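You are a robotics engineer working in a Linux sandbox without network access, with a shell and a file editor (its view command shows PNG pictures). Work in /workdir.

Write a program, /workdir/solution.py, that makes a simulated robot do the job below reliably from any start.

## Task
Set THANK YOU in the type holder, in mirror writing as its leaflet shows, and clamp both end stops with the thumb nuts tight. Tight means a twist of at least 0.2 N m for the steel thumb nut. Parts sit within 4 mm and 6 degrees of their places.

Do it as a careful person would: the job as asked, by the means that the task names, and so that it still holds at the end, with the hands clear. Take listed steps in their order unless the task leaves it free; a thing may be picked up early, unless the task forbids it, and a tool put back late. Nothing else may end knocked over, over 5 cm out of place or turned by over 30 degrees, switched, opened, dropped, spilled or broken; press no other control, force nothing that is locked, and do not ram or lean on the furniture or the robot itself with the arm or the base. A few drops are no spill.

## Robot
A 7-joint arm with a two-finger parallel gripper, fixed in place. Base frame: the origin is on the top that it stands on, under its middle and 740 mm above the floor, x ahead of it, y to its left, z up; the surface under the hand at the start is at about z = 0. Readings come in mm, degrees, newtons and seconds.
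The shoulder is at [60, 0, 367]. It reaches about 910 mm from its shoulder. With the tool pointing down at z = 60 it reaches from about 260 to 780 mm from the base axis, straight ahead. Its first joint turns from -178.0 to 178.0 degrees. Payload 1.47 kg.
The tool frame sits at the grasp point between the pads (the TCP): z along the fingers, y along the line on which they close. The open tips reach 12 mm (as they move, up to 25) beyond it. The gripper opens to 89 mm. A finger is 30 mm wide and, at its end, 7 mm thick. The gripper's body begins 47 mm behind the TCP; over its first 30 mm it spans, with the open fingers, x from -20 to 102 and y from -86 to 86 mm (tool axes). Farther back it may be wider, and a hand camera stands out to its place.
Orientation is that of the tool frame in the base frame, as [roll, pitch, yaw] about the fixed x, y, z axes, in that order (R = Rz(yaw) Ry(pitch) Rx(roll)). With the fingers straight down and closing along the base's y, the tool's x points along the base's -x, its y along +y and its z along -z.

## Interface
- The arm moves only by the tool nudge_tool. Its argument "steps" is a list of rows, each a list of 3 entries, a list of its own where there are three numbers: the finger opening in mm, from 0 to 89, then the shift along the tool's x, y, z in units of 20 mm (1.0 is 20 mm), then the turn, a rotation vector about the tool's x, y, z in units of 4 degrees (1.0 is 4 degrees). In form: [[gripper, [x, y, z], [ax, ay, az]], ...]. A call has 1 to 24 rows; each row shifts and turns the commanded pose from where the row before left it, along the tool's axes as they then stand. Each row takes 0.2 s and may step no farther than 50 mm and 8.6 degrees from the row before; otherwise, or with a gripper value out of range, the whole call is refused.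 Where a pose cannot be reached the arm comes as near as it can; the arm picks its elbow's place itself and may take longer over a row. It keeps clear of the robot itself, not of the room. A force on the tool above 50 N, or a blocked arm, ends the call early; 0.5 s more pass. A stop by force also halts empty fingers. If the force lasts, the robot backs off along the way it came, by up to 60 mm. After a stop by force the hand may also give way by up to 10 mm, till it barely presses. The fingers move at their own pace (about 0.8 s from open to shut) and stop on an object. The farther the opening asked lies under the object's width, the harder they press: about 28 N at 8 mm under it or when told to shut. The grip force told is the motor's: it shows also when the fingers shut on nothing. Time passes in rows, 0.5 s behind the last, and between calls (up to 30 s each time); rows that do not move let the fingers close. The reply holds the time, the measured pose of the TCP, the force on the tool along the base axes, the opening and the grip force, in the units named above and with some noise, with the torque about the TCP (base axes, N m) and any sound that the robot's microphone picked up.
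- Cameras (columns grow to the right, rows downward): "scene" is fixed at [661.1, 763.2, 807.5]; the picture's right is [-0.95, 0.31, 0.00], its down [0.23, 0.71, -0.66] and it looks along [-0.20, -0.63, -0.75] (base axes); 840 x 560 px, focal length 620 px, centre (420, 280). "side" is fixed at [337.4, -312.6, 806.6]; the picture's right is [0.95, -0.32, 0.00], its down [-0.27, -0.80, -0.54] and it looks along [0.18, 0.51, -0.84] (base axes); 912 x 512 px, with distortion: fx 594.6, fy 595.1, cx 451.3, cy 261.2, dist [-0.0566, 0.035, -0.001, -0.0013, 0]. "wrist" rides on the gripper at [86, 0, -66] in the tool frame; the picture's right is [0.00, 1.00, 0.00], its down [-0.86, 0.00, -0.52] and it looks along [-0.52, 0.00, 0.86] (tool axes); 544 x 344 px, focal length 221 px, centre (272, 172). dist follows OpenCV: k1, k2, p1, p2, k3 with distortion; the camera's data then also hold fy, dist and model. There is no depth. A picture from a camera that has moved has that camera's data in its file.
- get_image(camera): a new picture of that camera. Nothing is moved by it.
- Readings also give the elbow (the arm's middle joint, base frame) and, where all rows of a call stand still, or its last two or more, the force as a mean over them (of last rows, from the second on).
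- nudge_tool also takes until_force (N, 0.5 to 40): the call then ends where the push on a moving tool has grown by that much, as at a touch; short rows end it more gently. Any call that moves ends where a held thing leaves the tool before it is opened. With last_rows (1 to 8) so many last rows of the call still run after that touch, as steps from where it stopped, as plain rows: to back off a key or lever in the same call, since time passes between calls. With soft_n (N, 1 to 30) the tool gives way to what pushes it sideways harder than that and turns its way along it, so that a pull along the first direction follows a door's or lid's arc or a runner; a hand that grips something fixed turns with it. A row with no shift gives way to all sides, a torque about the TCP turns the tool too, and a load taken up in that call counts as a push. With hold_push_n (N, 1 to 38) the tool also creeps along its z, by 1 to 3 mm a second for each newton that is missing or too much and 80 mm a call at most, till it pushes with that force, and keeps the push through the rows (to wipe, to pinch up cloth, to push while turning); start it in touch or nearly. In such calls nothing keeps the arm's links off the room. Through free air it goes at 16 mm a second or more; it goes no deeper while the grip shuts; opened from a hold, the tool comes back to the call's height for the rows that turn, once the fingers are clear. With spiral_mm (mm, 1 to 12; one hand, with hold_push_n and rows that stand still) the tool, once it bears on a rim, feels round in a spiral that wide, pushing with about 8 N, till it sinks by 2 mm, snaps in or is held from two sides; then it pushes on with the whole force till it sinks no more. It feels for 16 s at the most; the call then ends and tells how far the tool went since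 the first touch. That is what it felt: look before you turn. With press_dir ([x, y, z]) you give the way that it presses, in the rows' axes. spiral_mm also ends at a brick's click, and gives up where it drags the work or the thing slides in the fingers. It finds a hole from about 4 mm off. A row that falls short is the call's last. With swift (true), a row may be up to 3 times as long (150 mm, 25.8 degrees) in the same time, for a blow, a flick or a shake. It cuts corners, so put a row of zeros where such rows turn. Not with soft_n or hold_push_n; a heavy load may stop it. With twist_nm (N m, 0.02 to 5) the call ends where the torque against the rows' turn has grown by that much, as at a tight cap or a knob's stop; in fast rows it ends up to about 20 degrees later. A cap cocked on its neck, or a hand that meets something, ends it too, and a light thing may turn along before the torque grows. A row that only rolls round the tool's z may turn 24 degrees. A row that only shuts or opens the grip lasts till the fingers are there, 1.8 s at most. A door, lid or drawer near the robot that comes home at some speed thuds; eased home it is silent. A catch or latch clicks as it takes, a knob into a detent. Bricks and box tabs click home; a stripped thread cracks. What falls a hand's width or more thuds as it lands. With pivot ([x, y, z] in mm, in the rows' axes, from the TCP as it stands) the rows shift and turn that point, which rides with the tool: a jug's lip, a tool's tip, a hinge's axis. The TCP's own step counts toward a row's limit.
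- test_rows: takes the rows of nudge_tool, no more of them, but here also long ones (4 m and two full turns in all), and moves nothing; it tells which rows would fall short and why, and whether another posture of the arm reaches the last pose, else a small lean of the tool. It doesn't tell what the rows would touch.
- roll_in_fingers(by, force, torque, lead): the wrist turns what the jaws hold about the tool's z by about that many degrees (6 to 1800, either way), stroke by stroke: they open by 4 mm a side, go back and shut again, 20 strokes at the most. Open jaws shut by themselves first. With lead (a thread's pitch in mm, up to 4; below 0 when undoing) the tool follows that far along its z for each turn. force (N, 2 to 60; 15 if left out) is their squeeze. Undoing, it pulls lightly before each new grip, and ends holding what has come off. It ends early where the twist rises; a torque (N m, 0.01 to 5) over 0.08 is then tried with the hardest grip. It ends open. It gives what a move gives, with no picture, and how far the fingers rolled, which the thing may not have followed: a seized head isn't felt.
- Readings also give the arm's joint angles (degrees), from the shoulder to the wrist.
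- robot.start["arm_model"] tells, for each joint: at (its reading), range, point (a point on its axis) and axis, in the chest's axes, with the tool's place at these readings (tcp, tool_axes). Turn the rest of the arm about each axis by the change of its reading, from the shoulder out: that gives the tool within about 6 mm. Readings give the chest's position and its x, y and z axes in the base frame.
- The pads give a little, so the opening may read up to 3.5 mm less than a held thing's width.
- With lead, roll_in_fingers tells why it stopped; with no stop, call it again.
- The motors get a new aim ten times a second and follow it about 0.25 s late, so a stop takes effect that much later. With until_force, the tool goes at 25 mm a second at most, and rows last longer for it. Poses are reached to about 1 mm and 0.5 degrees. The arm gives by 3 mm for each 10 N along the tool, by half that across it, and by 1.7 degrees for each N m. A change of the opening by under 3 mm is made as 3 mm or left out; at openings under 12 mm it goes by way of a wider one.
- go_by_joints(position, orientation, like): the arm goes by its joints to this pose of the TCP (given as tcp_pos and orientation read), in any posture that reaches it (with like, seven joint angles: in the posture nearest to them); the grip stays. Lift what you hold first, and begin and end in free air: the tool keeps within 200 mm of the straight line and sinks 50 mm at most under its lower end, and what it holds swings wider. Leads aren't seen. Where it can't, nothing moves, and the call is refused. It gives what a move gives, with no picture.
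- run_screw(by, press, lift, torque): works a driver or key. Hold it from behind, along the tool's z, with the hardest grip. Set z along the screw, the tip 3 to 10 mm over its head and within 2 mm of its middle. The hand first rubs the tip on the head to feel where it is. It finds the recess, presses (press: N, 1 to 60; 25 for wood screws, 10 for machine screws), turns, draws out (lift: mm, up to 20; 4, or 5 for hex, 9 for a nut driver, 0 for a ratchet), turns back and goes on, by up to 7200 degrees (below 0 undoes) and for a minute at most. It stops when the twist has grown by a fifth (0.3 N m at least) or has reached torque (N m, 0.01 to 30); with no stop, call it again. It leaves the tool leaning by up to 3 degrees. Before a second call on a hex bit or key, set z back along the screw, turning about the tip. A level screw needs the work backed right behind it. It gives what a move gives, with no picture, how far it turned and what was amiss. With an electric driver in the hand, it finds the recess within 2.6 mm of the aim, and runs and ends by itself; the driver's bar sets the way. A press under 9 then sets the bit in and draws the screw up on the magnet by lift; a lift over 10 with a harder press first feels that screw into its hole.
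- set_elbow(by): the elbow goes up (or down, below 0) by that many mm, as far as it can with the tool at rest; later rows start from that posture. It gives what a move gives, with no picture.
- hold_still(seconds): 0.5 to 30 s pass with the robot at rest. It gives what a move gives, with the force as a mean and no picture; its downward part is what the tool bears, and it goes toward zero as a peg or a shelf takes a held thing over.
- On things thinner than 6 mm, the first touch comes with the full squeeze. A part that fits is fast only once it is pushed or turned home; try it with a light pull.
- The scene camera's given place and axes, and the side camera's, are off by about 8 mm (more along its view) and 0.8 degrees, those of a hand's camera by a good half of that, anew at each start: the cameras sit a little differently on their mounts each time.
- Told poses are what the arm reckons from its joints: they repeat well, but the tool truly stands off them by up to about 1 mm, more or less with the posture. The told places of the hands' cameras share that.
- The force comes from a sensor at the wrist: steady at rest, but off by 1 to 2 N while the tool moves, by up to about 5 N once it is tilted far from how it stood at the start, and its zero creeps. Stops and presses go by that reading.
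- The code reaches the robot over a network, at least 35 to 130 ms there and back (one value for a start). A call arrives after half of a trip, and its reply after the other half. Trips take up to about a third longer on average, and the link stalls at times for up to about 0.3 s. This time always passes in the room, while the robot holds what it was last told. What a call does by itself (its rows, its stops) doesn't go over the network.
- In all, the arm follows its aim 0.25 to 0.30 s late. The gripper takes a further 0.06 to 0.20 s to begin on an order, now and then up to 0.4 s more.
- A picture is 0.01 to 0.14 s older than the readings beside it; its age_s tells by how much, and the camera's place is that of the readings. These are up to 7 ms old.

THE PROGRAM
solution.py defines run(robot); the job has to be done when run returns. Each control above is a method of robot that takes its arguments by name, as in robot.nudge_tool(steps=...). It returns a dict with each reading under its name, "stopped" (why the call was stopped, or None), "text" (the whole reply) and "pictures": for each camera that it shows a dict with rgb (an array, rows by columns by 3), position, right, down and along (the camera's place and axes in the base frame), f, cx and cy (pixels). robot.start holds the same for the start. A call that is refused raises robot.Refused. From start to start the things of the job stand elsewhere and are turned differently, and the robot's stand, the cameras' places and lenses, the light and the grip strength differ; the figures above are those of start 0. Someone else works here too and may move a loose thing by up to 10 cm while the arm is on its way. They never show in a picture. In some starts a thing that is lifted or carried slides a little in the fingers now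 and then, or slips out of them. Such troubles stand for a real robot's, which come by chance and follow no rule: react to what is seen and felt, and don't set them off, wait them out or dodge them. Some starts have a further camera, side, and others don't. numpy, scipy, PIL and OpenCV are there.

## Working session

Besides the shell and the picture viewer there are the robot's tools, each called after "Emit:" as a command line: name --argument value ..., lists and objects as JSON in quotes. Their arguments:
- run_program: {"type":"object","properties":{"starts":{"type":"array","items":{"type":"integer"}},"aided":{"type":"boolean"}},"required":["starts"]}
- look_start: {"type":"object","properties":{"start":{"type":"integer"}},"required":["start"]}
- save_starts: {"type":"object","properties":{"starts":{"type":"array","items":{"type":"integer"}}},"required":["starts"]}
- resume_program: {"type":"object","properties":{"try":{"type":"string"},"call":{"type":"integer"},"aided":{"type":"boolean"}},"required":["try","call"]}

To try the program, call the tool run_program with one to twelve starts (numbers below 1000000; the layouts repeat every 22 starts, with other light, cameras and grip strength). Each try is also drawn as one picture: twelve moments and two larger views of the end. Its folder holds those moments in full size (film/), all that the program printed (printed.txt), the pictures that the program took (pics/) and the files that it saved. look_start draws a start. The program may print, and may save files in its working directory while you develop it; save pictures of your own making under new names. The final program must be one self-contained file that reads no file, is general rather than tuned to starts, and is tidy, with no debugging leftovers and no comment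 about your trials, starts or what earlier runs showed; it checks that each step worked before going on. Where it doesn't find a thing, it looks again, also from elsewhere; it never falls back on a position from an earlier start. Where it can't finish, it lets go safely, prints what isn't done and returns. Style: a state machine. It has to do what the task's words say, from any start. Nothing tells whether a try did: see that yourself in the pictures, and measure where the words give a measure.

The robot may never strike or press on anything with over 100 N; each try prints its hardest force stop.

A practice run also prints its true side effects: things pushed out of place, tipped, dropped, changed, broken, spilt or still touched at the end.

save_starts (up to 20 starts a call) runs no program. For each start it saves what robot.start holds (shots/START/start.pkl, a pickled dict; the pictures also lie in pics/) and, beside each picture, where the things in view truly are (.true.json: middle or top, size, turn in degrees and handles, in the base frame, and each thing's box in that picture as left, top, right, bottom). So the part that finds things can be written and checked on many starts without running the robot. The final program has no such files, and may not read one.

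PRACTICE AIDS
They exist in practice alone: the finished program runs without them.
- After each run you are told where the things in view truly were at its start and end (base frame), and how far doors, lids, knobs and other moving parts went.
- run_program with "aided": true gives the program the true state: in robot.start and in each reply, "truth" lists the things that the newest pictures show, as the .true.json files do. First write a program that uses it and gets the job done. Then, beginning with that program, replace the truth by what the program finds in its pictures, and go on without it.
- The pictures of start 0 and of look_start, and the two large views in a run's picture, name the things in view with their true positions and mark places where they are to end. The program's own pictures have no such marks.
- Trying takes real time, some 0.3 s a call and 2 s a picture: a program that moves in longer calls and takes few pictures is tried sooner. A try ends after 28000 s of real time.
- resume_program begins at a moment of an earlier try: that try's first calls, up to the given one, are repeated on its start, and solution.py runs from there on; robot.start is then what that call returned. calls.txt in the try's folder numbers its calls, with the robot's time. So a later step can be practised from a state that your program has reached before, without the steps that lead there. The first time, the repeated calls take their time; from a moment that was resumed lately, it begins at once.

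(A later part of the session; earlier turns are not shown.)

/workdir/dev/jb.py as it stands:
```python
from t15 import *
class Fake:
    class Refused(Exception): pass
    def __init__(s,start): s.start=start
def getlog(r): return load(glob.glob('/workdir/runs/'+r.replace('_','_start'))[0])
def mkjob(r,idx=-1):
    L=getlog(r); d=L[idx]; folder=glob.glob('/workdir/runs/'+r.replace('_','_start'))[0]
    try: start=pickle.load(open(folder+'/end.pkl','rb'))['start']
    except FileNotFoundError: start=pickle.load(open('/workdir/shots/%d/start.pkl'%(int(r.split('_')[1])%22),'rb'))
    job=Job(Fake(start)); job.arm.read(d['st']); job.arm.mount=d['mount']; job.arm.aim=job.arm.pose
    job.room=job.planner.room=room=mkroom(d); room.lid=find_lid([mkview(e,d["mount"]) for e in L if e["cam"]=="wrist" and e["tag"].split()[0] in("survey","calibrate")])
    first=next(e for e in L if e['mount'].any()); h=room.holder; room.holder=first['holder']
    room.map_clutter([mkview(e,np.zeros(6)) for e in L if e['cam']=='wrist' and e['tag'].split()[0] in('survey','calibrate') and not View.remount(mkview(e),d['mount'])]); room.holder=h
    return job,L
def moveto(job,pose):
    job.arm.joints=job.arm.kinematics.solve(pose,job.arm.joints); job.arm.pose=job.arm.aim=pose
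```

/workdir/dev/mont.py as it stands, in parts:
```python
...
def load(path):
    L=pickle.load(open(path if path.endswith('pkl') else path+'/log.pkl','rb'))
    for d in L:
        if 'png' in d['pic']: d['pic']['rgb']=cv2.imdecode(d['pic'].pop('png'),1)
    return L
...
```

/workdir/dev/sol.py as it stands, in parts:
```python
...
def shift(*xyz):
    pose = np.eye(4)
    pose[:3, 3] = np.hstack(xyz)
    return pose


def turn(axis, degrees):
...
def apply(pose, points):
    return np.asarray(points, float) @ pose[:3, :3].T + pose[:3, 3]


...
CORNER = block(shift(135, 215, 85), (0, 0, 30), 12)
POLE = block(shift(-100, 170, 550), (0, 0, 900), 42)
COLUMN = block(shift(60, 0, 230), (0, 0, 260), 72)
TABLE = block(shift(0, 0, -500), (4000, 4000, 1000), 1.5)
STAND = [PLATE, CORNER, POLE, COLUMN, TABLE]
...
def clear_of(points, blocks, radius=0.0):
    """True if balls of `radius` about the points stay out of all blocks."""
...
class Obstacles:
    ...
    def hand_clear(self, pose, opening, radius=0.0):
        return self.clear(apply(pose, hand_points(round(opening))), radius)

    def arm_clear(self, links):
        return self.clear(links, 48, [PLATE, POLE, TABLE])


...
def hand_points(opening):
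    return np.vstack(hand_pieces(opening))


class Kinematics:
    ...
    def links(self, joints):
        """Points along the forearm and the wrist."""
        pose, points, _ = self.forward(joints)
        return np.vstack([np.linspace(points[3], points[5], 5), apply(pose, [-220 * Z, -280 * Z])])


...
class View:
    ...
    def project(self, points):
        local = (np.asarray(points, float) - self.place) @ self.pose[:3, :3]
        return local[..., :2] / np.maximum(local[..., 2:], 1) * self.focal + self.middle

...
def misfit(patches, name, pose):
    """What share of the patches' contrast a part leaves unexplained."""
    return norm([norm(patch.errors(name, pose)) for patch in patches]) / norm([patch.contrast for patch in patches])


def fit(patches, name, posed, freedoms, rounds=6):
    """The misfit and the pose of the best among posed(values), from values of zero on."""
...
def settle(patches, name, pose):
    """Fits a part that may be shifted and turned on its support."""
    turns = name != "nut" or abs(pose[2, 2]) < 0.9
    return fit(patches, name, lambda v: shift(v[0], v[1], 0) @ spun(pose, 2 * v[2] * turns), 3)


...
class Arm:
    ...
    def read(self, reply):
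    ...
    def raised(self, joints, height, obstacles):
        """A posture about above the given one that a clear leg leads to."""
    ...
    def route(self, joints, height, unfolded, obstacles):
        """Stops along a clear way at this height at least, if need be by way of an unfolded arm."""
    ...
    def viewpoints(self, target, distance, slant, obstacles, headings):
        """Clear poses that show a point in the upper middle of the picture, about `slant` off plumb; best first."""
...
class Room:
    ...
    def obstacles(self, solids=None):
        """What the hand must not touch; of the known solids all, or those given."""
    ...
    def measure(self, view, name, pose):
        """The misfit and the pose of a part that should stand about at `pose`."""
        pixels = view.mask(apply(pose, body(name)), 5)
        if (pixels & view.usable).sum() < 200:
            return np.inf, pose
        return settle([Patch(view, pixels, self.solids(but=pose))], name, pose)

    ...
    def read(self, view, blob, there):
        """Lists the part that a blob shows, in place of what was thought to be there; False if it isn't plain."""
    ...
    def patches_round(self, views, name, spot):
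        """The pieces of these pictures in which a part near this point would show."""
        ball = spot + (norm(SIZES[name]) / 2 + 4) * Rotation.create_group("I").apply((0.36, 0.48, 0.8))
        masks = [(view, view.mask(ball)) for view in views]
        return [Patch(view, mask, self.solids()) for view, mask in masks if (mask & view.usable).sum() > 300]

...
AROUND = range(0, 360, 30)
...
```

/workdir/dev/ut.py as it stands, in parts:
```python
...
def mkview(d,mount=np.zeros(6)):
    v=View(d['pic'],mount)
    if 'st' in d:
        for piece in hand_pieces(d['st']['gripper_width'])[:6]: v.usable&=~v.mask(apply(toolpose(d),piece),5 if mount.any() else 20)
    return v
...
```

Emit:
run_program --starts '[135,136,137,138,141,143,146,150]' --aided true

```text
start 135: the program ran to its end; ended at 1800 s after 1172 calls; force stops 0; side effects: none; picture: runs/056_start135/film.png
truly, at the start (base frame, mm): type holder middle [190.0, 350.0, 19.0], turned -90.0 degrees; letter t type middle [91.0, 392.0, 12.0], turned 174.0 degrees; letter h type middle [101.0, 249.0, 12.0], turned -169.0 degrees; letter a type middle [250.0, 566.0, 12.0], turned 126.0 degrees; letter n type middle [298.0, 36.0, 12.0], turned 110.0 degrees; letter k type middle [321.0, 598.0, 12.0], turned 60.0 degrees; brass space middle [411.0, 37.0, 10.0], turned 2.0 degrees; letter y type middle [69.0, 749.0, 12.0], turned 32.0 degrees; letter o type middle [274.0, 128.0, 12.0], turned -160.0 degrees; letter u type middle [274.0, 676.0, 12.0], turned -91.0 degrees; black end stop middle [291.0, 467.0, 8.0], turned -61.0 degrees; black end stop middle [226.0, 95.0, 8.0], turned -79.0 degrees; steel thumb nut middle [392.0, 717.0, 7.0], turned 36.0 degrees; steel thumb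 nut middle [317.0, 245.0, 7.0], turned -17.0 degrees; letter e type middle [220.0, 615.0, 12.0], turned -87.0 degrees
truly, at the end (base frame, mm): type holder middle [207.0, 356.0, 19.0], turned -85.0 degrees; letter t type middle [202.0, 424.0, 32.0], turned 95.0 degrees; letter h type middle [203.0, 407.0, 32.0], turned 95.0 degrees; letter a type middle [204.0, 390.0, 32.0], turned 95.0 degrees; letter n type middle [206.0, 373.0, 32.0], turned -85.0 degrees; letter k type middle [208.0, 356.0, 32.0], turned 95.0 degrees; brass space middle [209.0, 340.0, 30.0], turned 95.0 degrees; letter y type middle [210.0, 325.0, 32.0], turned 95.0 degrees; letter o type middle [212.0, 307.0, 32.0], turned 95.0 degrees; letter u type middle [213.0, 288.0, 32.0], turned 94.0 degrees; black end stop middle [199.0, 459.0, 19.0], turned 95.0 degrees; black end stop middle [216.0, 254.0, 19.0], turned -85.0 degrees; steel thumb nut middle [217.0, 242.0, 33.0], turned 84.0 degrees; steel thumb nut middle [198.0, 470.0, 33.0], turned 121.0 degrees; letter v type middle [150.0, 90.0, 12.0], turned -90.0 degrees; letter e type middle [220.0, 615.0, 12.0], turned -87.0 degrees
THANK YOU is set and both end stops are clamped.
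 out of fingers; DROP stop 0.88 [295.00 459.50 111.00]; 9 stop slipped out of fingers; rows [76.00 31.00 -6.00 125.00 -82.00 ; 9 stop slipped out of fingers; 11 nut is no longer where it was s; DROP nut 0.26 [312.60 301.30 76.90]; 11 nut slipped out of fingers; rows [50.00 20.00 -0.00 139.00 -18.00

start 136: the program ran to its end; ended at 885 s after 579 calls; force stops 0; side effects: none; picture: runs/056_start136/film.png
truly, at the start (base frame, mm): type holder middle [240.0, -141.0, 19.0], turned -114.0 degrees; letter t type middle [553.0, -315.0, 12.0], turned 108.0 degrees; letter h type middle [-69.0, -313.0, 12.0], turned 145.0 degrees; letter a type middle [580.0, -453.0, 12.0], turned 75.0 degrees; letter n type middle [-103.0, -439.0, 12.0], turned 71.0 degrees; letter k type middle [471.0, -305.0, 12.0], turned 121.0 degrees; brass space middle [20.0, -309.0, 10.0], turned -138.0 degrees; letter y type middle [557.0, -106.0, 12.0], turned -99.0 degrees; letter o type middle [64.0, -343.0, 12.0], turned -29.0 degrees; letter u type middle [478.0, -257.0, 12.0], turned -90.0 degrees; black end stop middle [295.0, -365.0, 8.0], turned 102.0 degrees; black end stop middle [-166.0, -315.0, 8.0], turned -90.0 degrees; steel thumb nut middle [59.0, -223.0, 7.0], turned -44.0 degrees; steel thumb nut middle [-17.0, -252.0, 7.0], turned 19.0 degrees; type leaflet middle [262.0, -528.0, 133.0], turned -179.0 degrees; letter r type middle [-70.0, -270.0, 12.0], turned -180.0 degrees
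truly, at the end (base frame, mm): type holder middle [240.0, -141.0, 19.0], turned -114.0 degrees; letter t type middle [268.0, -78.0, 32.0], turned 66.0 degrees; letter h type middle [262.0, -93.0, 32.0], turned 66.0 degrees; letter a type middle [254.0, -109.0, 32.0], turned 66.0 degrees; letter n type middle [247.0, -127.0, 32.0], turned 66.0 degrees; letter k type middle [240.0, -143.0, 32.0], turned 66.0 degrees; brass space middle [4.0, -218.0, 7.0], turned 111.0 degrees; letter y type middle [557.0, -106.0, 12.0], turned -99.0 degrees; letter o type middle [64.0, -343.0, 12.0], turned -29.0 degrees; letter u type middle [478.0, -257.0, 12.0], turned -90.0 degrees; black end stop middle [295.0, -365.0, 8.0], turned 102.0 degrees; black end stop middle [-166.0, -315.0, 8.0], turned -90.0 degrees; steel thumb nut middle [59.0, -223.0, 7.0], turned -44.0 degrees; steel thumb nut middle [-21.0, -249.0, 7.0], turned 18.0 degrees; letter v type middle [-13.0, -191.0, 12.0], turned -158.0 degrees; letter r type middle [-70.0, -270.0, 12.0], turned -180.0 degrees
Not done: space, Y, O, U, stop, stop, nut, nut; the space cannot be reached.
 space cannot be reached; 5 space cannot be reached; 5 space cannot be reached; 5 space cannot be reached; 5 space cannot be reached; 5 space cannot be reached; 5 space cannot be reached; 5 space cannot be reached; 5 space cannot be reached; 5 space cannot be reached; GIVE UP space cannot be reached

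start 137: the program ran to its end; ended at 2173 s after 1384 calls; force stops 0; side effects: none; picture: runs/056_start137/film.png
truly, at the start (base frame, mm): type holder middle [358.0, 41.0, 19.0], turned -143.0 degrees; letter t type middle [324.0, 213.0, 12.0], turned 165.0 degrees; letter h type middle [188.0, -146.0, 12.0], turned 171.0 degrees; letter a type middle [504.0, 263.0, 12.0], turned -18.0 degrees; letter n type middle [162.0, -290.0, 12.0], turned 33.0 degrees; letter k type middle [354.0, 248.0, 12.0], turned -47.0 degrees; brass space middle [209.0, 116.0, 10.0], turned 27.0 degrees; letter y type middle [191.0, 34.0, 12.0], turned -26.0 degrees; letter o type middle [259.0, -171.0, 12.0], turned 24.0 degrees; letter u type middle [438.0, -58.0, 12.0], turned 139.0 degrees; black end stop middle [462.0, 14.0, 8.0], turned 69.0 degrees; black end stop middle [339.0, -245.0, 8.0], turned -109.0 degrees; steel thumb nut middle [357.0, 348.0, 7.0], turned -169.0 degrees; steel thumb nut middle [188.0, -252.0, 7.0], turned 49.0 degrees
truly, at the end (base frame, mm): type holder middle [367.0, 27.0, 19.0], turned -138.0 degrees; letter t type middle [418.0, 73.0, 32.0], turned 42.0 degrees; letter h type middle [405.0, 62.0, 32.0], turned 42.0 degrees; letter a type middle [393.0, 51.0, 32.0], turned 42.0 degrees; letter n type middle [380.0, 39.0, 32.0], turned 42.0 degrees; letter k type middle [367.0, 28.0, 32.0], turned 42.0 degrees; brass space middle [356.0, 17.0, 30.0], turned 42.0 degrees; letter y type middle [344.0, 7.0, 32.0], turned 42.0 degrees; letter o type middle [331.0, -6.0, 32.0], turned 42.0 degrees; letter u type middle [318.0, -17.0, 32.0], turned 42.0 degrees; black end stop middle [443.0, 96.0, 19.0], turned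 43.0 degrees; black end stop middle [291.0, -42.0, 19.0], turned -138.0 degrees; steel thumb nut middle [282.0, -50.0, 33.0], turned 91.0 degrees; steel thumb nut middle [452.0, 104.0, 33.0], turned 15.0 degrees; letter v type middle [134.0, -78.0, 12.0], turned -135.0 degrees; type leaflet middle [621.0, -111.0, 133.0], turned -139.0 degrees
THANK YOU is set and both end stops are clamped.
 44.00 -4.00 98.00 -28.00 6; 11 fingers shut on nothing in plac; 11 nut slipped out of fingers; DROP nut 0.47 [357.10 348.80 92.70]; 12 nut slipped out of fingers; 12 fingers shut on nothing in plac; rows [33.00 57.00 6.00 84.00 26.00 87.; 12 nut slipped out of fingers; 12 nut slipped out of fingers

start 138: the program ran to its end; ended at 1945 s after 1240 calls; force stops 0; side effects: none; picture: runs/056_start138/film.png
truly, at the start (base frame, mm): type holder middle [88.0, 366.0, 19.0], turned -6.0 degrees; letter t type middle [133.0, 495.0, 12.0], turned 78.0 degrees; letter h type middle [389.0, 132.0, 12.0], turned -27.0 degrees; letter a type middle [195.0, 475.0, 12.0], turned 45.0 degrees; letter n type middle [224.0, 171.0, 12.0], turned 114.0 degrees; letter k type middle [215.0, 724.0, 12.0], turned -132.0 degrees; brass space middle [137.0, 224.0, 10.0], turned 123.0 degrees; letter y type middle [347.0, 494.0, 12.0], turned 65.0 degrees; letter o type middle [298.0, 379.0, 12.0], turned -35.0 degrees; letter u type middle [26.0, 665.0, 12.0], turned 110.0 degrees; black end stop middle [276.0, 589.0, 8.0], turned -103.0 degrees; black end stop middle [334.0, 285.0, 8.0], turned 145.0 degrees; steel thumb nut middle [102.0, 636.0, 7.0], turned -122.0 degrees; steel thumb nut middle [243.0, 225.0, 7.0], turned 112.0 degrees; type leaflet middle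 [514.0, 405.0, 133.0], turned -93.0 degrees; letter v type middle [150.0, 140.0, 12.0], turned -90.0 degrees
truly, at the end (base frame, mm): type holder middle [88.0, 366.0, 19.0], turned -6.0 degrees; letter t type middle [21.0, 373.0, 32.0], turned 174.0 degrees; letter h type middle [37.0, 371.0, 32.0], turned 174.0 degrees; letter a type middle [54.0, 369.0, 32.0], turned 174.0 degrees; letter n type middle [71.0, 368.0, 32.0], turned -6.0 degrees; letter k type middle [88.0, 366.0, 32.0], turned 174.0 degrees; brass space middle [104.0, 364.0, 30.0], turned 173.0 degrees; letter y type middle [120.0, 362.0, 32.0], turned 174.0 degrees; letter o type middle [138.0, 360.0, 32.0], turned 174.0 degrees; letter u type middle [155.0, 358.0, 32.0], turned 174.0 degrees; black end stop middle [190.0, 355.0, 20.0], turned -6.0 degrees; black end stop middle [-14.0, 377.0, 19.0], turned 174.0 degrees; steel thumb nut middle [124.0, 501.0, 13.0], turned 90.0 degrees; steel thumb nut middle [-26.0, 379.0, 33.0], turned 39.0 degrees; letter e type middle [220.0, 665.0, 12.0], turned -87.0 degrees; type leaflet middle [514.0, 405.0, 133.0], turned -93.0 degrees
Not done: nut; the nut lies awkwardly.
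 on nothing in plac; 12 nut has moved; 12 nut has moved; 12 nut slipped out of fingers; rows [76.00 -3.00 9.00 154.00 1.00 29.; 12 nut has moved; rows [86.00 33.00 -1.00 116.00 -38.00 ; 12 nut has moved; rows [109.00 40.00 -3.00 107.00 -56.00; 12 nut has moved; rows [78.00 43.00 0.00 95.00 6.00 66.0

start 141: the program ran to its end; ended at 837 s after 542 calls; force stops 0; side effects: none; picture: runs/056_start141/film.png
truly, at the start (base frame, mm): type holder middle [245.0, 318.0, 19.0], turned 85.0 degrees; letter t type middle [144.0, 434.0, 12.0], turned 113.0 degrees; letter h type middle [347.0, -20.0, 12.0], turned -156.0 degrees; letter a type middle [210.0, 490.0, 12.0], turned -136.0 degrees; letter n type middle [313.0, 19.0, 12.0], turned 73.0 degrees; letter k type middle [137.0, 277.0, 12.0], turned 159.0 degrees; brass space middle [354.0, 246.0, 10.0], turned -108.0 degrees; letter y type middle [81.0, 342.0, 12.0], turned 127.0 degrees; letter o type middle [379.0, 305.0, 12.0], turned -20.0 degrees; letter u type middle [395.0, 552.0, 12.0], turned 127.0 degrees; black end stop middle [355.0, 424.0, 8.0], turned -142.0 degrees; black end stop middle [323.0, 157.0, 8.0], turned 90.0 degrees; steel thumb nut middle [127.0, 380.0, 7.0], turned -114.0 degrees; steel thumb nut middle [394.0, 149.0, 7.0], turned 58.0 degrees; type leaflet middle [570.0, 273.0, 133.0], turned -89.0 degrees; stamped proof lid middle [590.0, -70.0, 13.0], turned -96.0 degrees
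truly, at the end (base frame, mm): type holder middle [245.0, 318.0, 19.0], turned 85.0 degrees; letter t type middle [251.0, 387.0, 32.0], turned 85.0 degrees; letter h type middle [249.0, 371.0, 32.0], turned 85.0 degrees; letter a type middle [248.0, 353.0, 32.0], turned 85.0 degrees; letter n type middle [246.0, 336.0, 32.0], turned -95.0 degrees; letter k type middle [245.0, 319.0, 32.0], turned 85.0 degrees; brass space middle [244.0, 304.0, 30.0], turned -95.0 degrees; letter y type middle [243.0, 288.0, 32.0], turned 85.0 degrees; letter o type middle [241.0, 270.0, 32.0], turned 85.0 degrees; letter u type middle [239.0, 252.0, 32.0], turned 85.0 degrees; black end stop middle [325.0, 345.0, 8.0], turned -141.0 degrees; black end stop middle [322.0, 157.0, 8.0], turned 90.0 degrees; steel thumb nut middle [123.0, 393.0, 7.0], turned -98.0 degrees; steel thumb nut middle [395.0, 150.0, 7.0], turned 59.0 degrees; brass glue roller middle [201.0, -363.0, 38.0], turned 180.0 degrees; rubber feed roller middle [271.0, -355.0, 28.0], turned 180.0 degrees
Not done: stop, stop, nut, nut; the stop was not found.
ot found; 9 stop was not found; 9 stop was not found; 9 stop was not found; 9 stop was not found; 9 stop was not found; 9 stop was not found; 9 stop was not found; 9 stop was not found; 9 stop was not found; 9 stop was not found; 9 stop was not found; 9 stop was not found; GIVE UP stop was not found

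start 143: the program ran to its end; ended at 1523 s after 963 calls; force stops 0; side effects: none; picture: runs/056_start143/film.png
truly, at the start (base frame, mm): type holder middle [346.0, 78.0, 19.0], turned -135.0 degrees; letter t type middle [529.0, 194.0, 12.0], turned 170.0 degrees; letter h type middle [160.0, -47.0, 12.0], turned 134.0 degrees; letter a type middle [582.0, 153.0, 12.0], turned 30.0 degrees; letter n type middle [333.0, -201.0, 12.0], turned 86.0 degrees; letter k type middle [527.0, 334.0, 12.0], turned -24.0 degrees; brass space middle [208.0, 76.0, 10.0], turned -134.0 degrees; letter y type middle [496.0, 299.0, 12.0], turned 4.0 degrees; letter o type middle [419.0, 39.0, 12.0], turned 125.0 degrees; letter u type middle [499.0, 79.0, 12.0], turned -58.0 degrees; black end stop middle [655.0, 268.0, 8.0], turned 142.0 degrees; black end stop middle [369.0, -142.0, 8.0], turned 30.0 degrees; steel thumb nut middle [411.0, 314.0, 7.0], turned 117.0 degrees; steel thumb nut middle [343.0, -53.0, 7.0], turned 162.0 degrees; type leaflet middle [628.0, -104.0, 133.0], turned -136.0 degrees; stamped proof lid middle [332.0, -431.0, 13.0], turned -141.0 degrees
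truly, at the end (base frame, mm): type holder middle [355.0, 66.0, 19.0], turned -130.0 degrees; letter t type middle [399.0, 118.0, 32.0], turned 50.0 degrees; letter h type middle [388.0, 106.0, 32.0], turned 50.0 degrees; letter a type middle [377.0, 93.0, 32.0], turned 50.0 degrees; letter n type middle [366.0, 79.0, 32.0], turned -130.0 degrees; letter k type middle [355.0, 67.0, 32.0], turned 50.0 degrees; brass space middle [345.0, 54.0, 30.0], turned -130.0 degrees; letter y type middle [335.0, 42.0, 32.0], turned 50.0 degrees; letter o type middle [324.0, 29.0, 32.0], turned 50.0 degrees; letter u type middle [312.0, 14.0, 32.0], turned 50.0 degrees; black end stop middle [289.0, -13.0, 19.0], turned -130.0 degrees; black end stop middle [421.0, 145.0, 19.0], turned 50.0 degrees; steel thumb nut middle [282.0, -22.0, 33.0], turned 151.0 degrees; steel thumb nut middle [429.0, 155.0, 33.0], turned -119.0 degrees; letter v type middle [134.0, -78.0, 12.0], turned -135.0 degrees; letter e type middle [555.0, 244.0, 12.0], turned -132.0 degrees
THANK YOU is set and both end stops are clamped.
OP stop 0.49 [431.70 -7.00 82.80]; 9 stop slipped out of fingers; rows [-3.00 -25.00 6.00 168.00 80.00 1; 9 stop slipped out of fingers; DROP nut 0.50 [343.20 -53.60 94.20]; 11 nut slipped out of fingers; DROP nut 1 [409.00 314.30 115.00]; 12 nut slipped out of fingers; 12 nut slipped out of fingers

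start 146: the program ran to its end; ended at 2029 s after 1254 calls; force stops 0; side effects: none; picture: runs/056_start146/film.png
truly, at the start (base frame, mm): type holder middle [189.0, 282.0, 19.0], turned 148.0 degrees; letter t type middle [276.0, 453.0, 12.0], turned -115.0 degrees; letter h type middle [198.0, 134.0, 12.0], turned 123.0 degrees; letter a type middle [96.0, 516.0, 12.0], turned -98.0 degrees; letter n type middle [362.0, 176.0, 12.0], turned 121.0 degrees; letter k type middle [189.0, 532.0, 12.0], turned -69.0 degrees; brass space middle [462.0, -39.0, 10.0], turned -50.0 degrees; letter y type middle [372.0, 399.0, 12.0], turned -22.0 degrees; letter o type middle [281.0, 13.0, 12.0], turned 111.0 degrees; letter u type middle [207.0, 668.0, 12.0], turned -150.0 degrees; black end stop middle [339.0, 583.0, 8.0], turned 50.0 degrees; black end stop middle [266.0, 121.0, 8.0], turned -102.0 degrees; steel thumb nut middle [192.0, 622.0, 7.0], turned -151.0 degrees; steel thumb nut middle [337.0, -65.0, 7.0], turned -90.0 degrees; letter e type middle [270.0, 515.0, 12.0], turned -87.0 degrees
truly, at the end (base frame, mm): type holder middle [189.0, 282.0, 19.0], turned 148.0 degrees; letter t type middle [132.0, 318.0, 32.0], turned 148.0 degrees; letter h type middle [145.0, 310.0, 32.0], turned 148.0 degrees; letter a type middle [160.0, 300.0, 32.0], turned 148.0 degrees; letter n type middle [175.0, 291.0, 32.0], turned -32.0 degrees; letter k type middle [189.0, 282.0, 32.0], turned 148.0 degrees; brass space middle [202.0, 273.0, 30.0], turned -32.0 degrees; letter y type middle [216.0, 264.0, 32.0], turned 148.0 degrees; letter o type middle [232.0, 255.0, 32.0], turned -32.0 degrees; letter u type middle [246.0,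 246.0, 32.0], turned 148.0 degrees; black end stop middle [276.0, 227.0, 19.0], turned -32.0 degrees; black end stop middle [102.0, 337.0, 19.0], turned 148.0 degrees; steel thumb nut middle [286.0, 221.0, 33.0], turned -76.0 degrees; steel thumb nut middle [92.0, 343.0, 33.0], turned -158.0 degrees; letter v type middle [200.0, -10.0, 12.0], turned -90.0 degrees; letter e type middle [270.0, 515.0, 12.0], turned -87.0 degrees
THANK YOU is set and both end stops are clamped.
s [-92.00 79.00 39.00 155.00 -10.00; WOULD would fall short: row 18 (row 18; rows [-92.00 79.00 39.00 155.00 -10.00; WOULD would fall short: row 18 (row 18; rows [-92.00 79.00 39.00 155.00 -10.00; WOULD would fall short: row 18 (row 18; DROP nut 1 [286.10 221.30 86.50]; 12 nut slipped out of fingers

start 150: the program ran to its end; ended at 1273 s after 860 calls; force stops 0; side effects: none; picture: runs/056_start150/film.png
truly, at the start (base frame, mm): type holder middle [143.0, 324.0, 19.0], turned -49.0 degrees; letter t type middle [53.0, 525.0, 12.0], turned 81.0 degrees; letter h type middle [276.0, 29.0, 12.0], turned -120.0 degrees; letter a type middle [-15.0, 617.0, 12.0], turned -51.0 degrees; letter n type middle [299.0, 204.0, 12.0], turned 79.0 degrees; letter k type middle [239.0, 638.0, 12.0], turned -145.0 degrees; brass space middle [336.0, 81.0, 10.0], turned 106.0 degrees; letter y type middle [256.0, 500.0, 12.0], turned 69.0 degrees; letter o type middle [259.0, -32.0, 12.0], turned 90.0 degrees; letter u type middle [326.0, 607.0, 12.0], turned -141.0 degrees; black end stop middle [306.0, 353.0, 8.0], turned -154.0 degrees; black end stop middle [155.0, 109.0, 8.0], turned -135.0 degrees; steel thumb nut middle [382.0, 276.0, 7.0], turned 140.0 degrees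; steel thumb nut middle [261.0, 83.0, 7.0], turned -89.0 degrees; letter e type middle [220.0, 565.0, 12.0], turned -87.0 degrees; type leaflet middle [525.0, 329.0, 133.0], turned -90.0 degrees
truly, at the end (base frame, mm): type holder middle [152.0, 323.0, 19.0], turned -49.0 degrees; letter t type middle [107.0, 374.0, 32.0], turned 131.0 degrees; letter h type middle [118.0, 361.0, 32.0], turned 131.0 degrees; letter a type middle [129.0, 349.0, 32.0], turned 131.0 degrees; letter n type middle [141.0, 336.0, 32.0], turned 131.0 degrees; letter k type middle [151.0, 323.0, 32.0], turned 131.0 degrees; brass space middle [162.0, 311.0, 30.0], turned 131.0 degrees; letter y type middle [173.0, 299.0, 32.0], turned 131.0 degrees; letter o type middle [185.0, 285.0, 32.0], turned 131.0 degrees; letter u type middle [197.0, 272.0, 32.0], turned 131.0 degrees; black end stop middle [84.0, 400.0, 19.0], turned 131.0 degrees; black end stop middle [220.0, 245.0, 19.0], turned -49.0 degrees; steel thumb nut middle [76.0, 409.0, 33.0], turned -160.0 degrees; steel thumb nut middle [227.0, 237.0, 33.0], turned -88.0 degrees; letter v type middle [150.0, 40.0, 12.0], turned -90.0 degrees; letter e type middle [220.0, 565.0, 12.0], turned -87.0 degrees
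THANK YOU is set and both end stops are clamped.
; 5 space slipped out of fingers; DROP Y 1 [177.70 294.20 93.40]; 6 Y slipped out of fingers; rows [70.00 31.00 1.00 119.00 -14.00 5; rows [110.00 64.00 -29.00 84.00 -18.00; DROP U 0.28 [314.60 540.80 91.30]; 8 U slipped out of fingers; DROP nut 1 [299.40 99.00 115.20]; 11 nut slipped out of fingers
```

```bash
cd /workdir; grep -c DROP runs/056_*/dbg.txt; grep -c "slipped out" runs/056_*/dbg.txt; grep -n "" runs/056_start141/dbg.txt | sed -n '/check U/,$p' | cut -c1-190 | head -75
```

```text
runs/056_start135/dbg.txt:8
runs/056_start136/dbg.txt:5
runs/056_start137/dbg.txt:8
runs/056_start138/dbg.txt:9
runs/056_start141/dbg.txt:5
runs/056_start143/dbg.txt:7
runs/056_start146/dbg.txt:10
runs/056_start150/dbg.txt:7
runs/056_start135/dbg.txt:11
runs/056_start136/dbg.txt:5
runs/056_start137/dbg.txt:16
runs/056_start138/dbg.txt:10
runs/056_start141/dbg.txt:5
runs/056_start143/dbg.txt:9
runs/056_start146/dbg.txt:10
runs/056_start150/dbg.txt:7
509:check U <237.8 243.0 105.9|85.5>
510:  pic 129 call 508
511:choose U <237.8 243.0 105.9|85.5>
512:review U <237.8 243.0 105.9|85.5>
513:  pic 130 call 510
514:  pic 131 call 512
515:  review 2 [True, True, True, True, True, True, True, True, True]
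516:choose U <220.9 312.4 154.3|15.7>
517:approach stop <220.9 312.4 154.3|15.7>
518:  pic 132 call 516
519:  measured 0.30 <-0.1 -0.7 0.0|0.1> True 37.00 0
520:take stop <348.2 418.4 82.1|-141.7>
521:! 9 the fingers shut on nothing in place of the stop
522:search stop <347.5 418.4 81.4|-141.2>
523:  pic 133 call 523
524:  pic 134 call 525
525:  stray [318.90 340.47 7.00] 1.88
526:  stray [330.90 376.47 50.00] 0.93
527:examine stop <354.7 424.2 200.2|113.9>
528:  pic 135 call 527
529:  pic 136 call 529
530:  pic 137 call 531
531:  stray [329.30 348.47 7.00] 2.82
532:  stray [348.50 317.27 50.00] 1.83
533:  stray [314.90 379.67 50.00] 0.62
534:! examined stop <324.6 344.8 7.5|-141.1> [0.00 -0.00 1.00] 0.33 3
535:inspect stop <308.6 346.0 85.5|-31.2>
536:  look at <61.9 -132.3 10.0|0.0> 1
537:  REFUSED go_by_joints it found no way there; nothing moved
538:! rows [-18.00 -24.00 2.00 138.00 10.00 82.00 25.00] [-74.00 -43.00 -0.00 153.00 -6.00 94.00 -14.00] 57
539:! SHORT inspect stop ["row 3 (row 3: the arm would meet the robot's body; short by 4.0 mm and 0.0 degrees)"]
540:inspect stop <106.0 -165.3 322.0|-57.8>
541:  look at <61.9 -132.3 10.0|0.0> 2
542:inspect stop <106.0 -165.3 322.0|-57.8>
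543:  look at <61.9 -132.3 10.0|0.0> 3
544:inspect stop <106.0 -165.3 322.0|-57.8>
545:  things None[110, -4] stop[323, 157] nut[128, 381] E[270, 565] nut[394, 149] V[199, 40] R[270, -20] None[-4, 138] stop[325, 345] None[62, -132]
546:choose stop <106.0 -165.3 322.0|-57.8>
547:approach stop <106.0 -165.3 322.0|-57.8>
548:! 9 the stop cannot be reached
549:search stop <106.0 -165.3 322.0|-57.8>
550:examine stop <106.0 -165.3 322.0|-57.8>
551:! 9 the stop was not found
552:inspect stop <106.0 -165.3 322.0|-57.8>
553:  things None[110, -4] nut[128, 381] E[270, 565] nut[394, 149] V[199, 40] R[270, -20] None[-4, 138] stop[325, 345] None[62, -132]
554:choose stop <106.0 -165.3 322.0|-57.8>
555:approach stop <106.0 -165.3 322.0|-57.8>
556:! 9 the stop cannot be reached
557:search stop <106.1 -165.3 321.9|-58.0>
558:examine stop <106.1 -165.3 321.9|-58.0>
559:! 9 the stop was not found
560:inspect stop <106.1 -165.3 321.9|-58.0>
561:  things None[110, -4] nut[128, 381] E[270, 565] nut[394, 149] V[199, 40] R[270, -20] None[-4, 138] None[62, -132]
562:choose stop <106.1 -165.3 321.9|-58.0>
563:search stop <106.1 -165.3 321.9|-58.0>
564:examine stop <106.1 -165.3 321.9|-58.0>
565:! 9 the stop was not found
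566:inspect stop <106.1 -165.3 321.9|-58.0>
567:  things None[110, -4] nut[128, 381] E[270, 565] nut[394, 149] V[199, 40] R[270, -20] None[-4, 138] None[62, -132]
568:choose stop <106.1 -165.3 321.9|-58.0>
569:search stop <106.1 -165.3 321.9|-58.0>
570:examine stop <106.1 -165.3 321.9|-58.0>
571:! 9 the stop was not found
572:inspect stop <106.1 -165.3 321.9|-58.0>
573:  things None[110, -4] nut[128, 381] E[270, 565] nut[394, 149] V[199, 40] R[270, -20] None[-4, 138] None[62, -132]
574:choose stop <106.1 -165.3 321.9|-58.0>
575:search stop <106.1 -165.3 321.9|-58.0>
576:examine stop <106.1 -165.3 321.9|-58.0>
577:! 9 the stop was not found
578:inspect stop <106.1 -165.3 321.9|-58.0>
579:  things None[110, -4] nut[128, 381] E[270, 565] nut[394, 149] V[199, 40] R[270, -20] None[-4, 138] None[62, -132]
580:choose stop <106.1 -165.3 321.9|-58.0>
581:search stop <106.1 -165.3 321.9|-58.0>
582:examine stop <106.1 -165.3 321.9|-58.0>
583:! 9 the stop was not found
```

```bash
cd /workdir/dev; cat > t60.py <<'E'
from jb import *
job,L=mkjob('056_141',-1)
last=pickle.load(open('/workdir/runs/056_start141/end.pkl','rb'))['last']
print(last['tcp_pos'],last['orientation'],last['joint angles'])
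job.arm.read(last); a=job.arm; ob=job.room.obstacles()
print(ob.hand_clear(a.pose,a.width),ob.arm_clear(a.kinematics.links(a.joints)), a.kinematics.low,a.kinematics.high)
for n,b in zip('PLATE CORNER POLE COLUMN TABLE'.split(),STAND): print(n,[clear_of(apply(a.pose,hand_points(37)),[b],r) for r in (0,4,8,20)])
vs=a.viewpoints(np.array([325,345,8.]),200,15,ob,AROUND)
for p,j in vs[:3]:
    print(j.round(),[[a.route(j,h,u,ob) is not None for h in (0,115,150,220,320)] for u in (0,1)])
print([a.raised(a.joints,h,ob) is not None for h in (0,115,150,220,320,400)])
E
python3 t60.py; grep -h "  things" ../runs/05[456]_*/dbg.txt | grep -o "None\[[^]]*\]" | sort | uniq -c | sort -rn | awk '{printf "%s%s ",$2,$3}'; grep -h "look at" ../runs/05[456]_*/dbg.txt | awk '{gsub("<","",$3); if ($3<160 && $4<240 && $4>-160) print $3,$4,$6}' | wc -l
```

```text
[116.3, -181.9, 366.9] [179.6, 22.9, -58.0] [-50.1, -38.8, -13.2, 141.4, -9.1, 99.7, -0.6]
True False [-170.  -111.  -170.    -0.5 -170.   -90.  -165. ] [170.  113.  170.  178.5 170.  173.  165. ]
PLATE [True, True, True, True]
CORNER [True, True, True, True]
POLE [True, True, True, True]
COLUMN [True, True, True, True]
TABLE [True, True, True, True]
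[ 50.  11.   0. 140.   0.  28. -40.] [[True, True, True, True, True], [True, True, True, True, True]]
[ 52.  11.   0. 141.   0.  28.  -8.] [[True, True, True, True, True], [True, True, True, True, True]]
[ 49.  13.   0. 138.   0.  29. -71.] [[True, True, True, True, True], [True, True, True, True, True]]
[True, True, True, True, True, True]
None[134,-80] None[55,102] None[110,-4] None[-4,138] None[20,125] None[62,-132] None[53,-110] None[-8,94] None[70,85] None[-29,-62] None[-10,-18] None[107,8] None[74,-81] None[0,-107] None[110,7] None[30,128] None[106,4] None[104,1] None[1,-105] None[-36,224] None[-23,-86] None[-15,248] None[-12,100] None[75,86] None[112,13] None[100,21] None[27,128] None[57,1] None[28,230] None[19,103] None[17,136] None[111,10] None[110,10] None[104,6] None[-22,252] None[-19,167] None[44,125] None[11,189] None[105,169] None[7,64] None[40,-120] None[33,144] None[15,101] None[109,0] None[106,3] None[10,-77] None[-65,143] None[-16,140] None[93,166] None[111,2] 104
```

```bash
cd /workdir; grep -n "" runs/056_start138/dbg.txt | sed -n '/DROP nut/,$p' | grep -v "  pic\|stray\|REFUSED\|  things\|:inspect\|:choose\|:examine\|:search" | tail -n 95 | cut -c1-150
```

```text
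922:  measured 0.55 <0.0 -0.1 2.2|0.0> False 42.00 55.00
923:take nut <193.8 495.1 74.8|-1.9>
924:! 12 the nut lies awkwardly
925:set_down nut <166.8 494.5 78.7|-5.9>
926:  stopped nudge_tool stopped in row 20: the force on the tool changed by as much as [155.7, 502.8, 26.0] [-2.2, 1.5, -0.6]
927:  put <176.4 500.6 11.3|-6.0> [-0.00 0.00 1.00]
935:! examined nut <175.7 501.1 6.5|0.0> [0.00 0.00 -1.00] 0.42 3
939:approach nut <165.4 496.1 89.7|24.0>
941:  measured 0.28 <0.8 0.8 0.0|0.0> False 42.00 -35.00
942:take nut <118.9 501.0 57.3|0.1>
943:! 12 the nut lies awkwardly
944:set_down nut <160.3 500.0 73.3|0.1>
945:  stopped nudge_tool stopped in row 20: the force on the tool changed by as much as [173.9, 500.9, 28.6] [0.5, -0.5, 0.1]
946:  put <151.6 500.8 12.5|-140.6> [-1.00 0.00 0.00]
952:! examined nut <151.0 499.8 13.0|0.0> [-1.00 0.00 0.00] 0.56 3
956:approach nut <145.6 491.5 91.1|55.2>
958:  measured 0.54 <0.0 2.0 3.0|0.0> False 42.00 55.00
959:! 12 the nut has moved
960:approach nut <194.1 504.5 75.0|5.9>
962:  measured 0.55 <0.0 -0.1 0.4|0.0> False 42.00 55.00
963:take nut <197.2 502.7 75.6|-0.4>
964:  stopped nudge_tool stopped in row 3: the held thing left the tool; the commanded  [168.2, 501.1, 59.3] [-0.2, -0.4, 0.1]
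965:lost nut <168.2 501.1 59.3|-3.2>
966:! 12 the nut slipped out of the fingers
978:! examined nut <137.9 488.6 6.5|0.0> [0.00 0.00 -1.00] 0.42 3
982:review nut <149.3 482.7 90.2|146.8>
985:  review 2 [True, True, True, True, True, True, True, True, True, True, True, True]
987:approach nut <93.0 342.5 153.3|103.9>
989:! rows [76.00 -3.00 9.00 154.00 1.00 29.00 -20.00] [111.00 48.00 -4.00 106.00 -56.00 64.00 151.00] 111
991:  measured 0.28 <0.3 0.3 0.0|0.0> False 42.00 -35.00
992:take nut <81.1 488.5 58.9|0.0>
993:! 12 the nut lies awkwardly
994:set_down nut <121.2 487.8 75.8|0.0>
995:  stopped nudge_tool stopped in row 20: the force on the tool changed by as much as [148.0, 500.2, 28.9] [-0.5, -0.4, 0.6]
996:  put <125.1 500.2 12.0|-121.7> [-1.00 0.00 0.00]
1002:! examined nut <124.6 505.3 13.0|0.0> [-1.00 -0.00 -0.00] 0.69 3
1006:approach nut <132.5 491.0 90.6|130.0>
1008:  measured 0.57 <0.0 -0.4 3.7|0.0> False 42.00 55.00
1009:! 12 the nut has moved
1010:approach nut <167.7 503.5 74.9|-2.8>
1012:  measured 0.56 <0.0 -0.4 -0.0|0.0> False 42.00 55.00
1013:take nut <171.0 501.4 75.1|-4.7>
1014:! 12 the nut lies awkwardly
1015:set_down nut <142.3 502.6 79.3|-8.3>
1016:  stopped nudge_tool stopped in row 20: the force on the tool changed by as much as [129.3, 503.4, 25.9] [-2.0, 1.7, -0.6]
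1017:  put <149.7 500.4 11.5|-8.4> [-0.00 -0.00 1.00]
1025:! examined nut <149.9 499.6 6.5|0.0> [0.00 0.00 -1.00] 0.49 3
1029:approach nut <160.7 499.3 90.5|171.7>
1031:! rows [86.00 33.00 -1.00 116.00 -38.00 40.00 -54.00] [110.00 49.00 -4.00 104.00 -57.00 64.00 150.00] 68
1033:  measured 0.27 <0.4 0.6 0.0|0.0> False 42.00 -35.00
1034:take nut <92.8 499.3 57.1|-0.1>
1035:! 12 the nut lies awkwardly
1036:set_down nut <134.5 498.6 73.7|0.1>
1037:  stopped nudge_tool stopped in row 20: the force on the tool changed by as much as [146.4, 500.5, 28.8] [0.1, -0.5, 0.3]
1038:  put <124.5 500.4 13.1|0.3> [-1.00 0.00 -0.00]
1044:! examined nut <124.1 501.8 13.0|0.0> [-1.00 0.00 0.00] 0.62 3
1048:approach nut <134.9 504.8 91.9|-154.6>
1050:  measured 0.56 <0.0 -1.0 4.0|0.0> False 42.00 55.00
1051:! 12 the nut has moved
1052:approach nut <167.9 503.7 74.9|1.3>
1054:  measured 0.55 <0.0 0.0 -1.3|0.0> False 42.00 55.00
1055:take nut <171.3 499.4 75.1|-2.3>
1056:! 12 the nut lies awkwardly
1057:set_down nut <140.9 498.8 78.5|-5.8>
1058:  stopped nudge_tool stopped in row 20: the force on the tool changed by as much as [128.7, 502.8, 26.0] [-1.8, 1.6, -0.5]
1059:  put <149.7 500.6 11.2|-5.9> [0.00 -0.00 1.00]
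1067:! examined nut <149.8 500.6 6.5|0.0> [0.00 0.00 -1.00] 0.45 3
1071:approach nut <138.4 503.1 90.0|-11.0>
1073:! rows [109.00 40.00 -3.00 107.00 -56.00 67.00 146.00] [110.00 49.00 -4.00 104.00 -57.00 64.00 150.00] 9
1075:  measured 0.28 <0.5 0.5 0.0|0.0> False 42.00 -35.00
1076:take nut <92.0 500.7 57.3|0.3>
1077:! 12 the nut lies awkwardly
1078:set_down nut <133.6 500.1 73.5|0.3>
1079:  stopped nudge_tool stopped in row 20: the force on the tool changed by as much as [148.2, 501.0, 28.7] [-0.3, -0.7, 0.4]
1080:  put <125.8 500.9 12.6|158.0> [-1.00 -0.00 0.00]
1086:! examined nut <127.2 496.5 13.0|0.0> [-1.00 -0.00 0.00] 0.70 3
1090:approach nut <114.6 497.2 91.2|20.1>
1092:  measured 0.54 <0.0 0.8 3.1|0.0> False 42.00 55.00
1093:! 12 the nut has moved
1094:approach nut <170.1 502.1 75.6|6.5>
1096:  measured 0.56 <0.0 0.1 -0.8|0.0> False 42.00 55.00
1097:take nut <172.7 497.3 75.2|-0.2>
1098:! 12 the nut lies awkwardly
1099:set_down nut <144.0 495.8 79.3|-5.9>
1100:  stopped nudge_tool stopped in row 20: the force on the tool changed by as much as [128.6, 502.2, 26.0] [-2.3, 1.2, -0.2]
1101:  put <149.7 500.1 11.3|-5.8> [0.00 0.00 1.00]
1109:! examined nut <148.6 500.5 6.5|0.0> [0.00 0.00 -1.00] 0.51 3
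1113:approach nut <143.7 489.7 89.8|63.9>
1115:! rows [78.00 43.00 0.00 95.00 6.00 66.00 10.00] [110.00 49.00 -4.00 104.00 -57.00 64.00 150.00] 60
1117:  measured 0.24 <0.7 0.8 0.0|0.0> False 42.00 -35.00
1118:take nut <91.0 501.2 57.6|-0.2>
1119:! 12 the nut lies awkwardly
1120:! GIVE UP the nut lies awkwardly
1121:  stopped nudge_tool stopped in row 14: the force on the tool changed by as much as [146.7, 500.8, 29.0] [-0.2, -0.4, 0.7]
1122:END clock 1945.40 calls 1240 pics 272 cpu 284.31
```

```bash
cd /workdir/dev; grep -n "" ../runs/056_start138/dbg.txt | sed -n '1026,1068p' | grep "pic\|exam\|meas" | cut -c1-100; cat > t61.py <<'E'
from jb import *
L=getlog('056_138')
for i,d in enumerate(L):
    if i>=len(L)-62:
        n=[(np.round(t['centre']).tolist(),t['yaw'],t['tilt']) for t in d['truth'] or [] if 'nut' in t['name'] and t['centre'][1]>430]
        m=[(p[:3,3].round().tolist(),p[:3,2].round(2).tolist()) for nm,p in d['things'] if nm=='nut']
        if d['tag'].startswith('approach'): print(i,d['tag'],n,m,d['st']['tcp_pos'],d['st']['orientation'])
E
python3 t61.py
```

```text
1032:  pic 253 call 1130
1033:  measured 0.27 <0.4 0.6 0.0|0.0> False 42.00 -35.00
1039:examine nut <174.7 500.0 69.5|0.3>
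1040:  pic 254 call 1143
1041:  pic 255 call 1145
1042:  pic 256 call 1147
1044:! examined nut <124.1 501.8 13.0|0.0> [-1.00 0.00 0.00] 0.62 3
1049:  pic 257 call 1151
1050:  measured 0.56 <0.0 -1.0 4.0|0.0> False 42.00 55.00
1053:  pic 258 call 1154
1054:  measured 0.55 <0.0 0.0 -1.3|0.0> False 42.00 55.00
1060:examine nut <87.8 506.3 54.9|-5.8>
1061:  pic 259 call 1167
1062:  pic 260 call 1169
1063:  pic 261 call 1171
1067:! examined nut <149.8 500.6 6.5|0.0> [0.00 0.00 -1.00] 0.45 3
214 approach nut [] [([182.0, 481.0, 6.0], [0.0, 0.0, -1.0])] [127.2, 496.2, 57.4] [179.6, -54.8, -14.7]
218 approach nut [([175.0, 476.0, 13.0], 75.0, 90)] [([175.0, 475.0, 13.0], [-0.97, 0.22, 0.0])] [133.1, 485.2, 75.2] [-179.8, 35.0, 167.0]
219 approach nut [([175.0, 476.0, 13.0], 75.0, 90)] [([171.0, 477.0, 13.0], [-0.97, 0.23, 0.0])] [128.3, 486.8, 75.2] [-179.9, 35.0, 166.9]
223 approach nut [([173.0, 501.0, 7.0], 5.0, 0)] [([173.0, 500.0, 6.0], [0.0, 0.0, -1.0])] [116.1, 500.7, 57.2] [179.6, -55.0, 0.5]
227 approach nut [([149.0, 496.0, 13.0], 90.0, 90)] [([150.0, 496.0, 13.0], [1.0, -0.03, 0.0])] [193.8, 495.1, 74.8] [-179.9, 35.0, -1.9]
231 approach nut [([176.0, 501.0, 7.0], 16.0, 0)] [([176.0, 501.0, 6.0], [0.0, 0.0, -1.0])] [118.9, 501.0, 57.3] [179.8, -55.0, 0.1]
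235 approach nut [([150.0, 502.0, 13.0], 91.0, 90)] [([151.0, 500.0, 13.0], [0.99, 0.11, 0.0])] [194.1, 504.5, 75.0] [179.8, 34.9, 5.9]
236 approach nut [([150.0, 502.0, 13.0], 91.0, 90)] [([154.0, 502.0, 13.0], [1.0, -0.0, 0.0])] [197.2, 502.7, 75.6] [179.8, 34.8, -0.4]
244 approach nut [([138.0, 489.0, 7.0], 66.0, 0)] [([138.0, 489.0, 6.0], [0.0, 0.0, -1.0])] [81.1, 488.5, 58.9] [-179.9, -55.1, 0.0]
248 approach nut [([123.0, 505.0, 13.0], 90.0, 90)] [([125.0, 505.0, 13.0], [1.0, -0.05, -0.0])] [167.7, 503.5, 74.9] [-179.9, 35.2, -2.8]
249 approach nut [([123.0, 505.0, 13.0], 90.0, 90)] [([128.0, 505.0, 13.0], [1.0, -0.09, -0.0])] [171.0, 501.4, 75.1] [180.0, 35.1, -4.7]
253 approach nut [([150.0, 500.0, 7.0], 37.0, 0)] [([150.0, 500.0, 6.0], [0.0, 0.0, -1.0])] [92.8, 499.3, 57.1] [-179.9, -55.3, -0.1]
257 approach nut [([124.0, 501.0, 13.0], 92.0, 90)] [([124.0, 502.0, 13.0], [1.0, 0.02, 0.0])] [167.9, 503.7, 74.9] [179.9, 35.0, 1.3]
258 approach nut [([124.0, 501.0, 13.0], 92.0, 90)] [([128.0, 501.0, 13.0], [1.0, -0.04, 0.0])] [171.3, 499.4, 75.1] [179.9, 35.0, -2.3]
262 approach nut [([150.0, 501.0, 7.0], 33.0, 0)] [([150.0, 501.0, 6.0], [0.0, 0.0, -1.0])] [92.0, 500.7, 57.3] [179.8, -54.9, 0.3]
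266 approach nut [([126.0, 498.0, 13.0], 91.0, 90)] [([127.0, 497.0, 13.0], [0.99, 0.11, 0.0])] [170.1, 502.1, 75.6] [-179.9, 34.9, 6.5]
267 approach nut [([126.0, 498.0, 13.0], 91.0, 90)] [([130.0, 498.0, 13.0], [1.0, -0.01, 0.0])] [172.7, 497.3, 75.2] [-179.8, 34.9, -0.2]
271 approach nut [([149.0, 501.0, 7.0], 43.0, 0)] [([149.0, 500.0, 6.0], [0.0, 0.0, -1.0])] [91.0, 501.2, 57.6] [-179.9, -54.8, -0.2]
```

```bash
cd /workdir/dev; cat > t62.py <<'E'
from jb import *
job,L=mkjob('056_138',261)
vs=[mkview(L[i],L[i]['mount']) for i in (259,260,261)]
spot=np.array([149.8,500.6,6.5])
P=job.room.patches_round(vs,'nut',spot)
for flip in (0,180):
    s,p=settle(P,'nut',shift(spot)@turn(X,flip)); print(flip,s,p[:3,3].round(1),[round(misfit([q],'nut',p),2) for q in P])
    s,p=fit(P,'nut',functools.partial(tumbled,p),6,8); print('  free',s,p[:3,3].round(1),p[2,:3].round(2))
tiles=[]
for i in (259,260,261,262):
    v=mkview(L[i],L[i]['mount']); c=v.project(spot).round().astype(int)
    tiles.append(cv2.resize(np.pad(v.rgb,((50,50),(50,50),(0,0)))[c[1]+10:c[1]+90,c[0]+10:c[0]+90].clip(0,255).astype(np.uint8),None,fx=4,fy=4,interpolation=cv2.INTER_CUBIC))
cv2.imwrite('a.png',np.hstack(tiles)[...,::-1])
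v=mkview(L[262],L[262]['mount'])
for flip in (0,180): print(job.room.measure(v,'nut',shift(spot)@turn(X,flip))[0])
E
python3 t62.py
```

```text
0 0.521875699129511 [149.9 501.5   6.5] [np.float64(0.49), np.float64(0.56), np.float64(0.51)]
  free 0.3425186121430948 [149.6 500.4   4.7] [-0.   -0.04  1.  ]
180 0.4577997032661664 [149.8 500.6   6.5] [np.float64(0.48), np.float64(0.5), np.float64(0.38)]
  free 0.451663111114679 [149.9 500.3   6.5] [-0.01  0.05 -1.  ]
0.17848736110476787
0.27432342580394603
```

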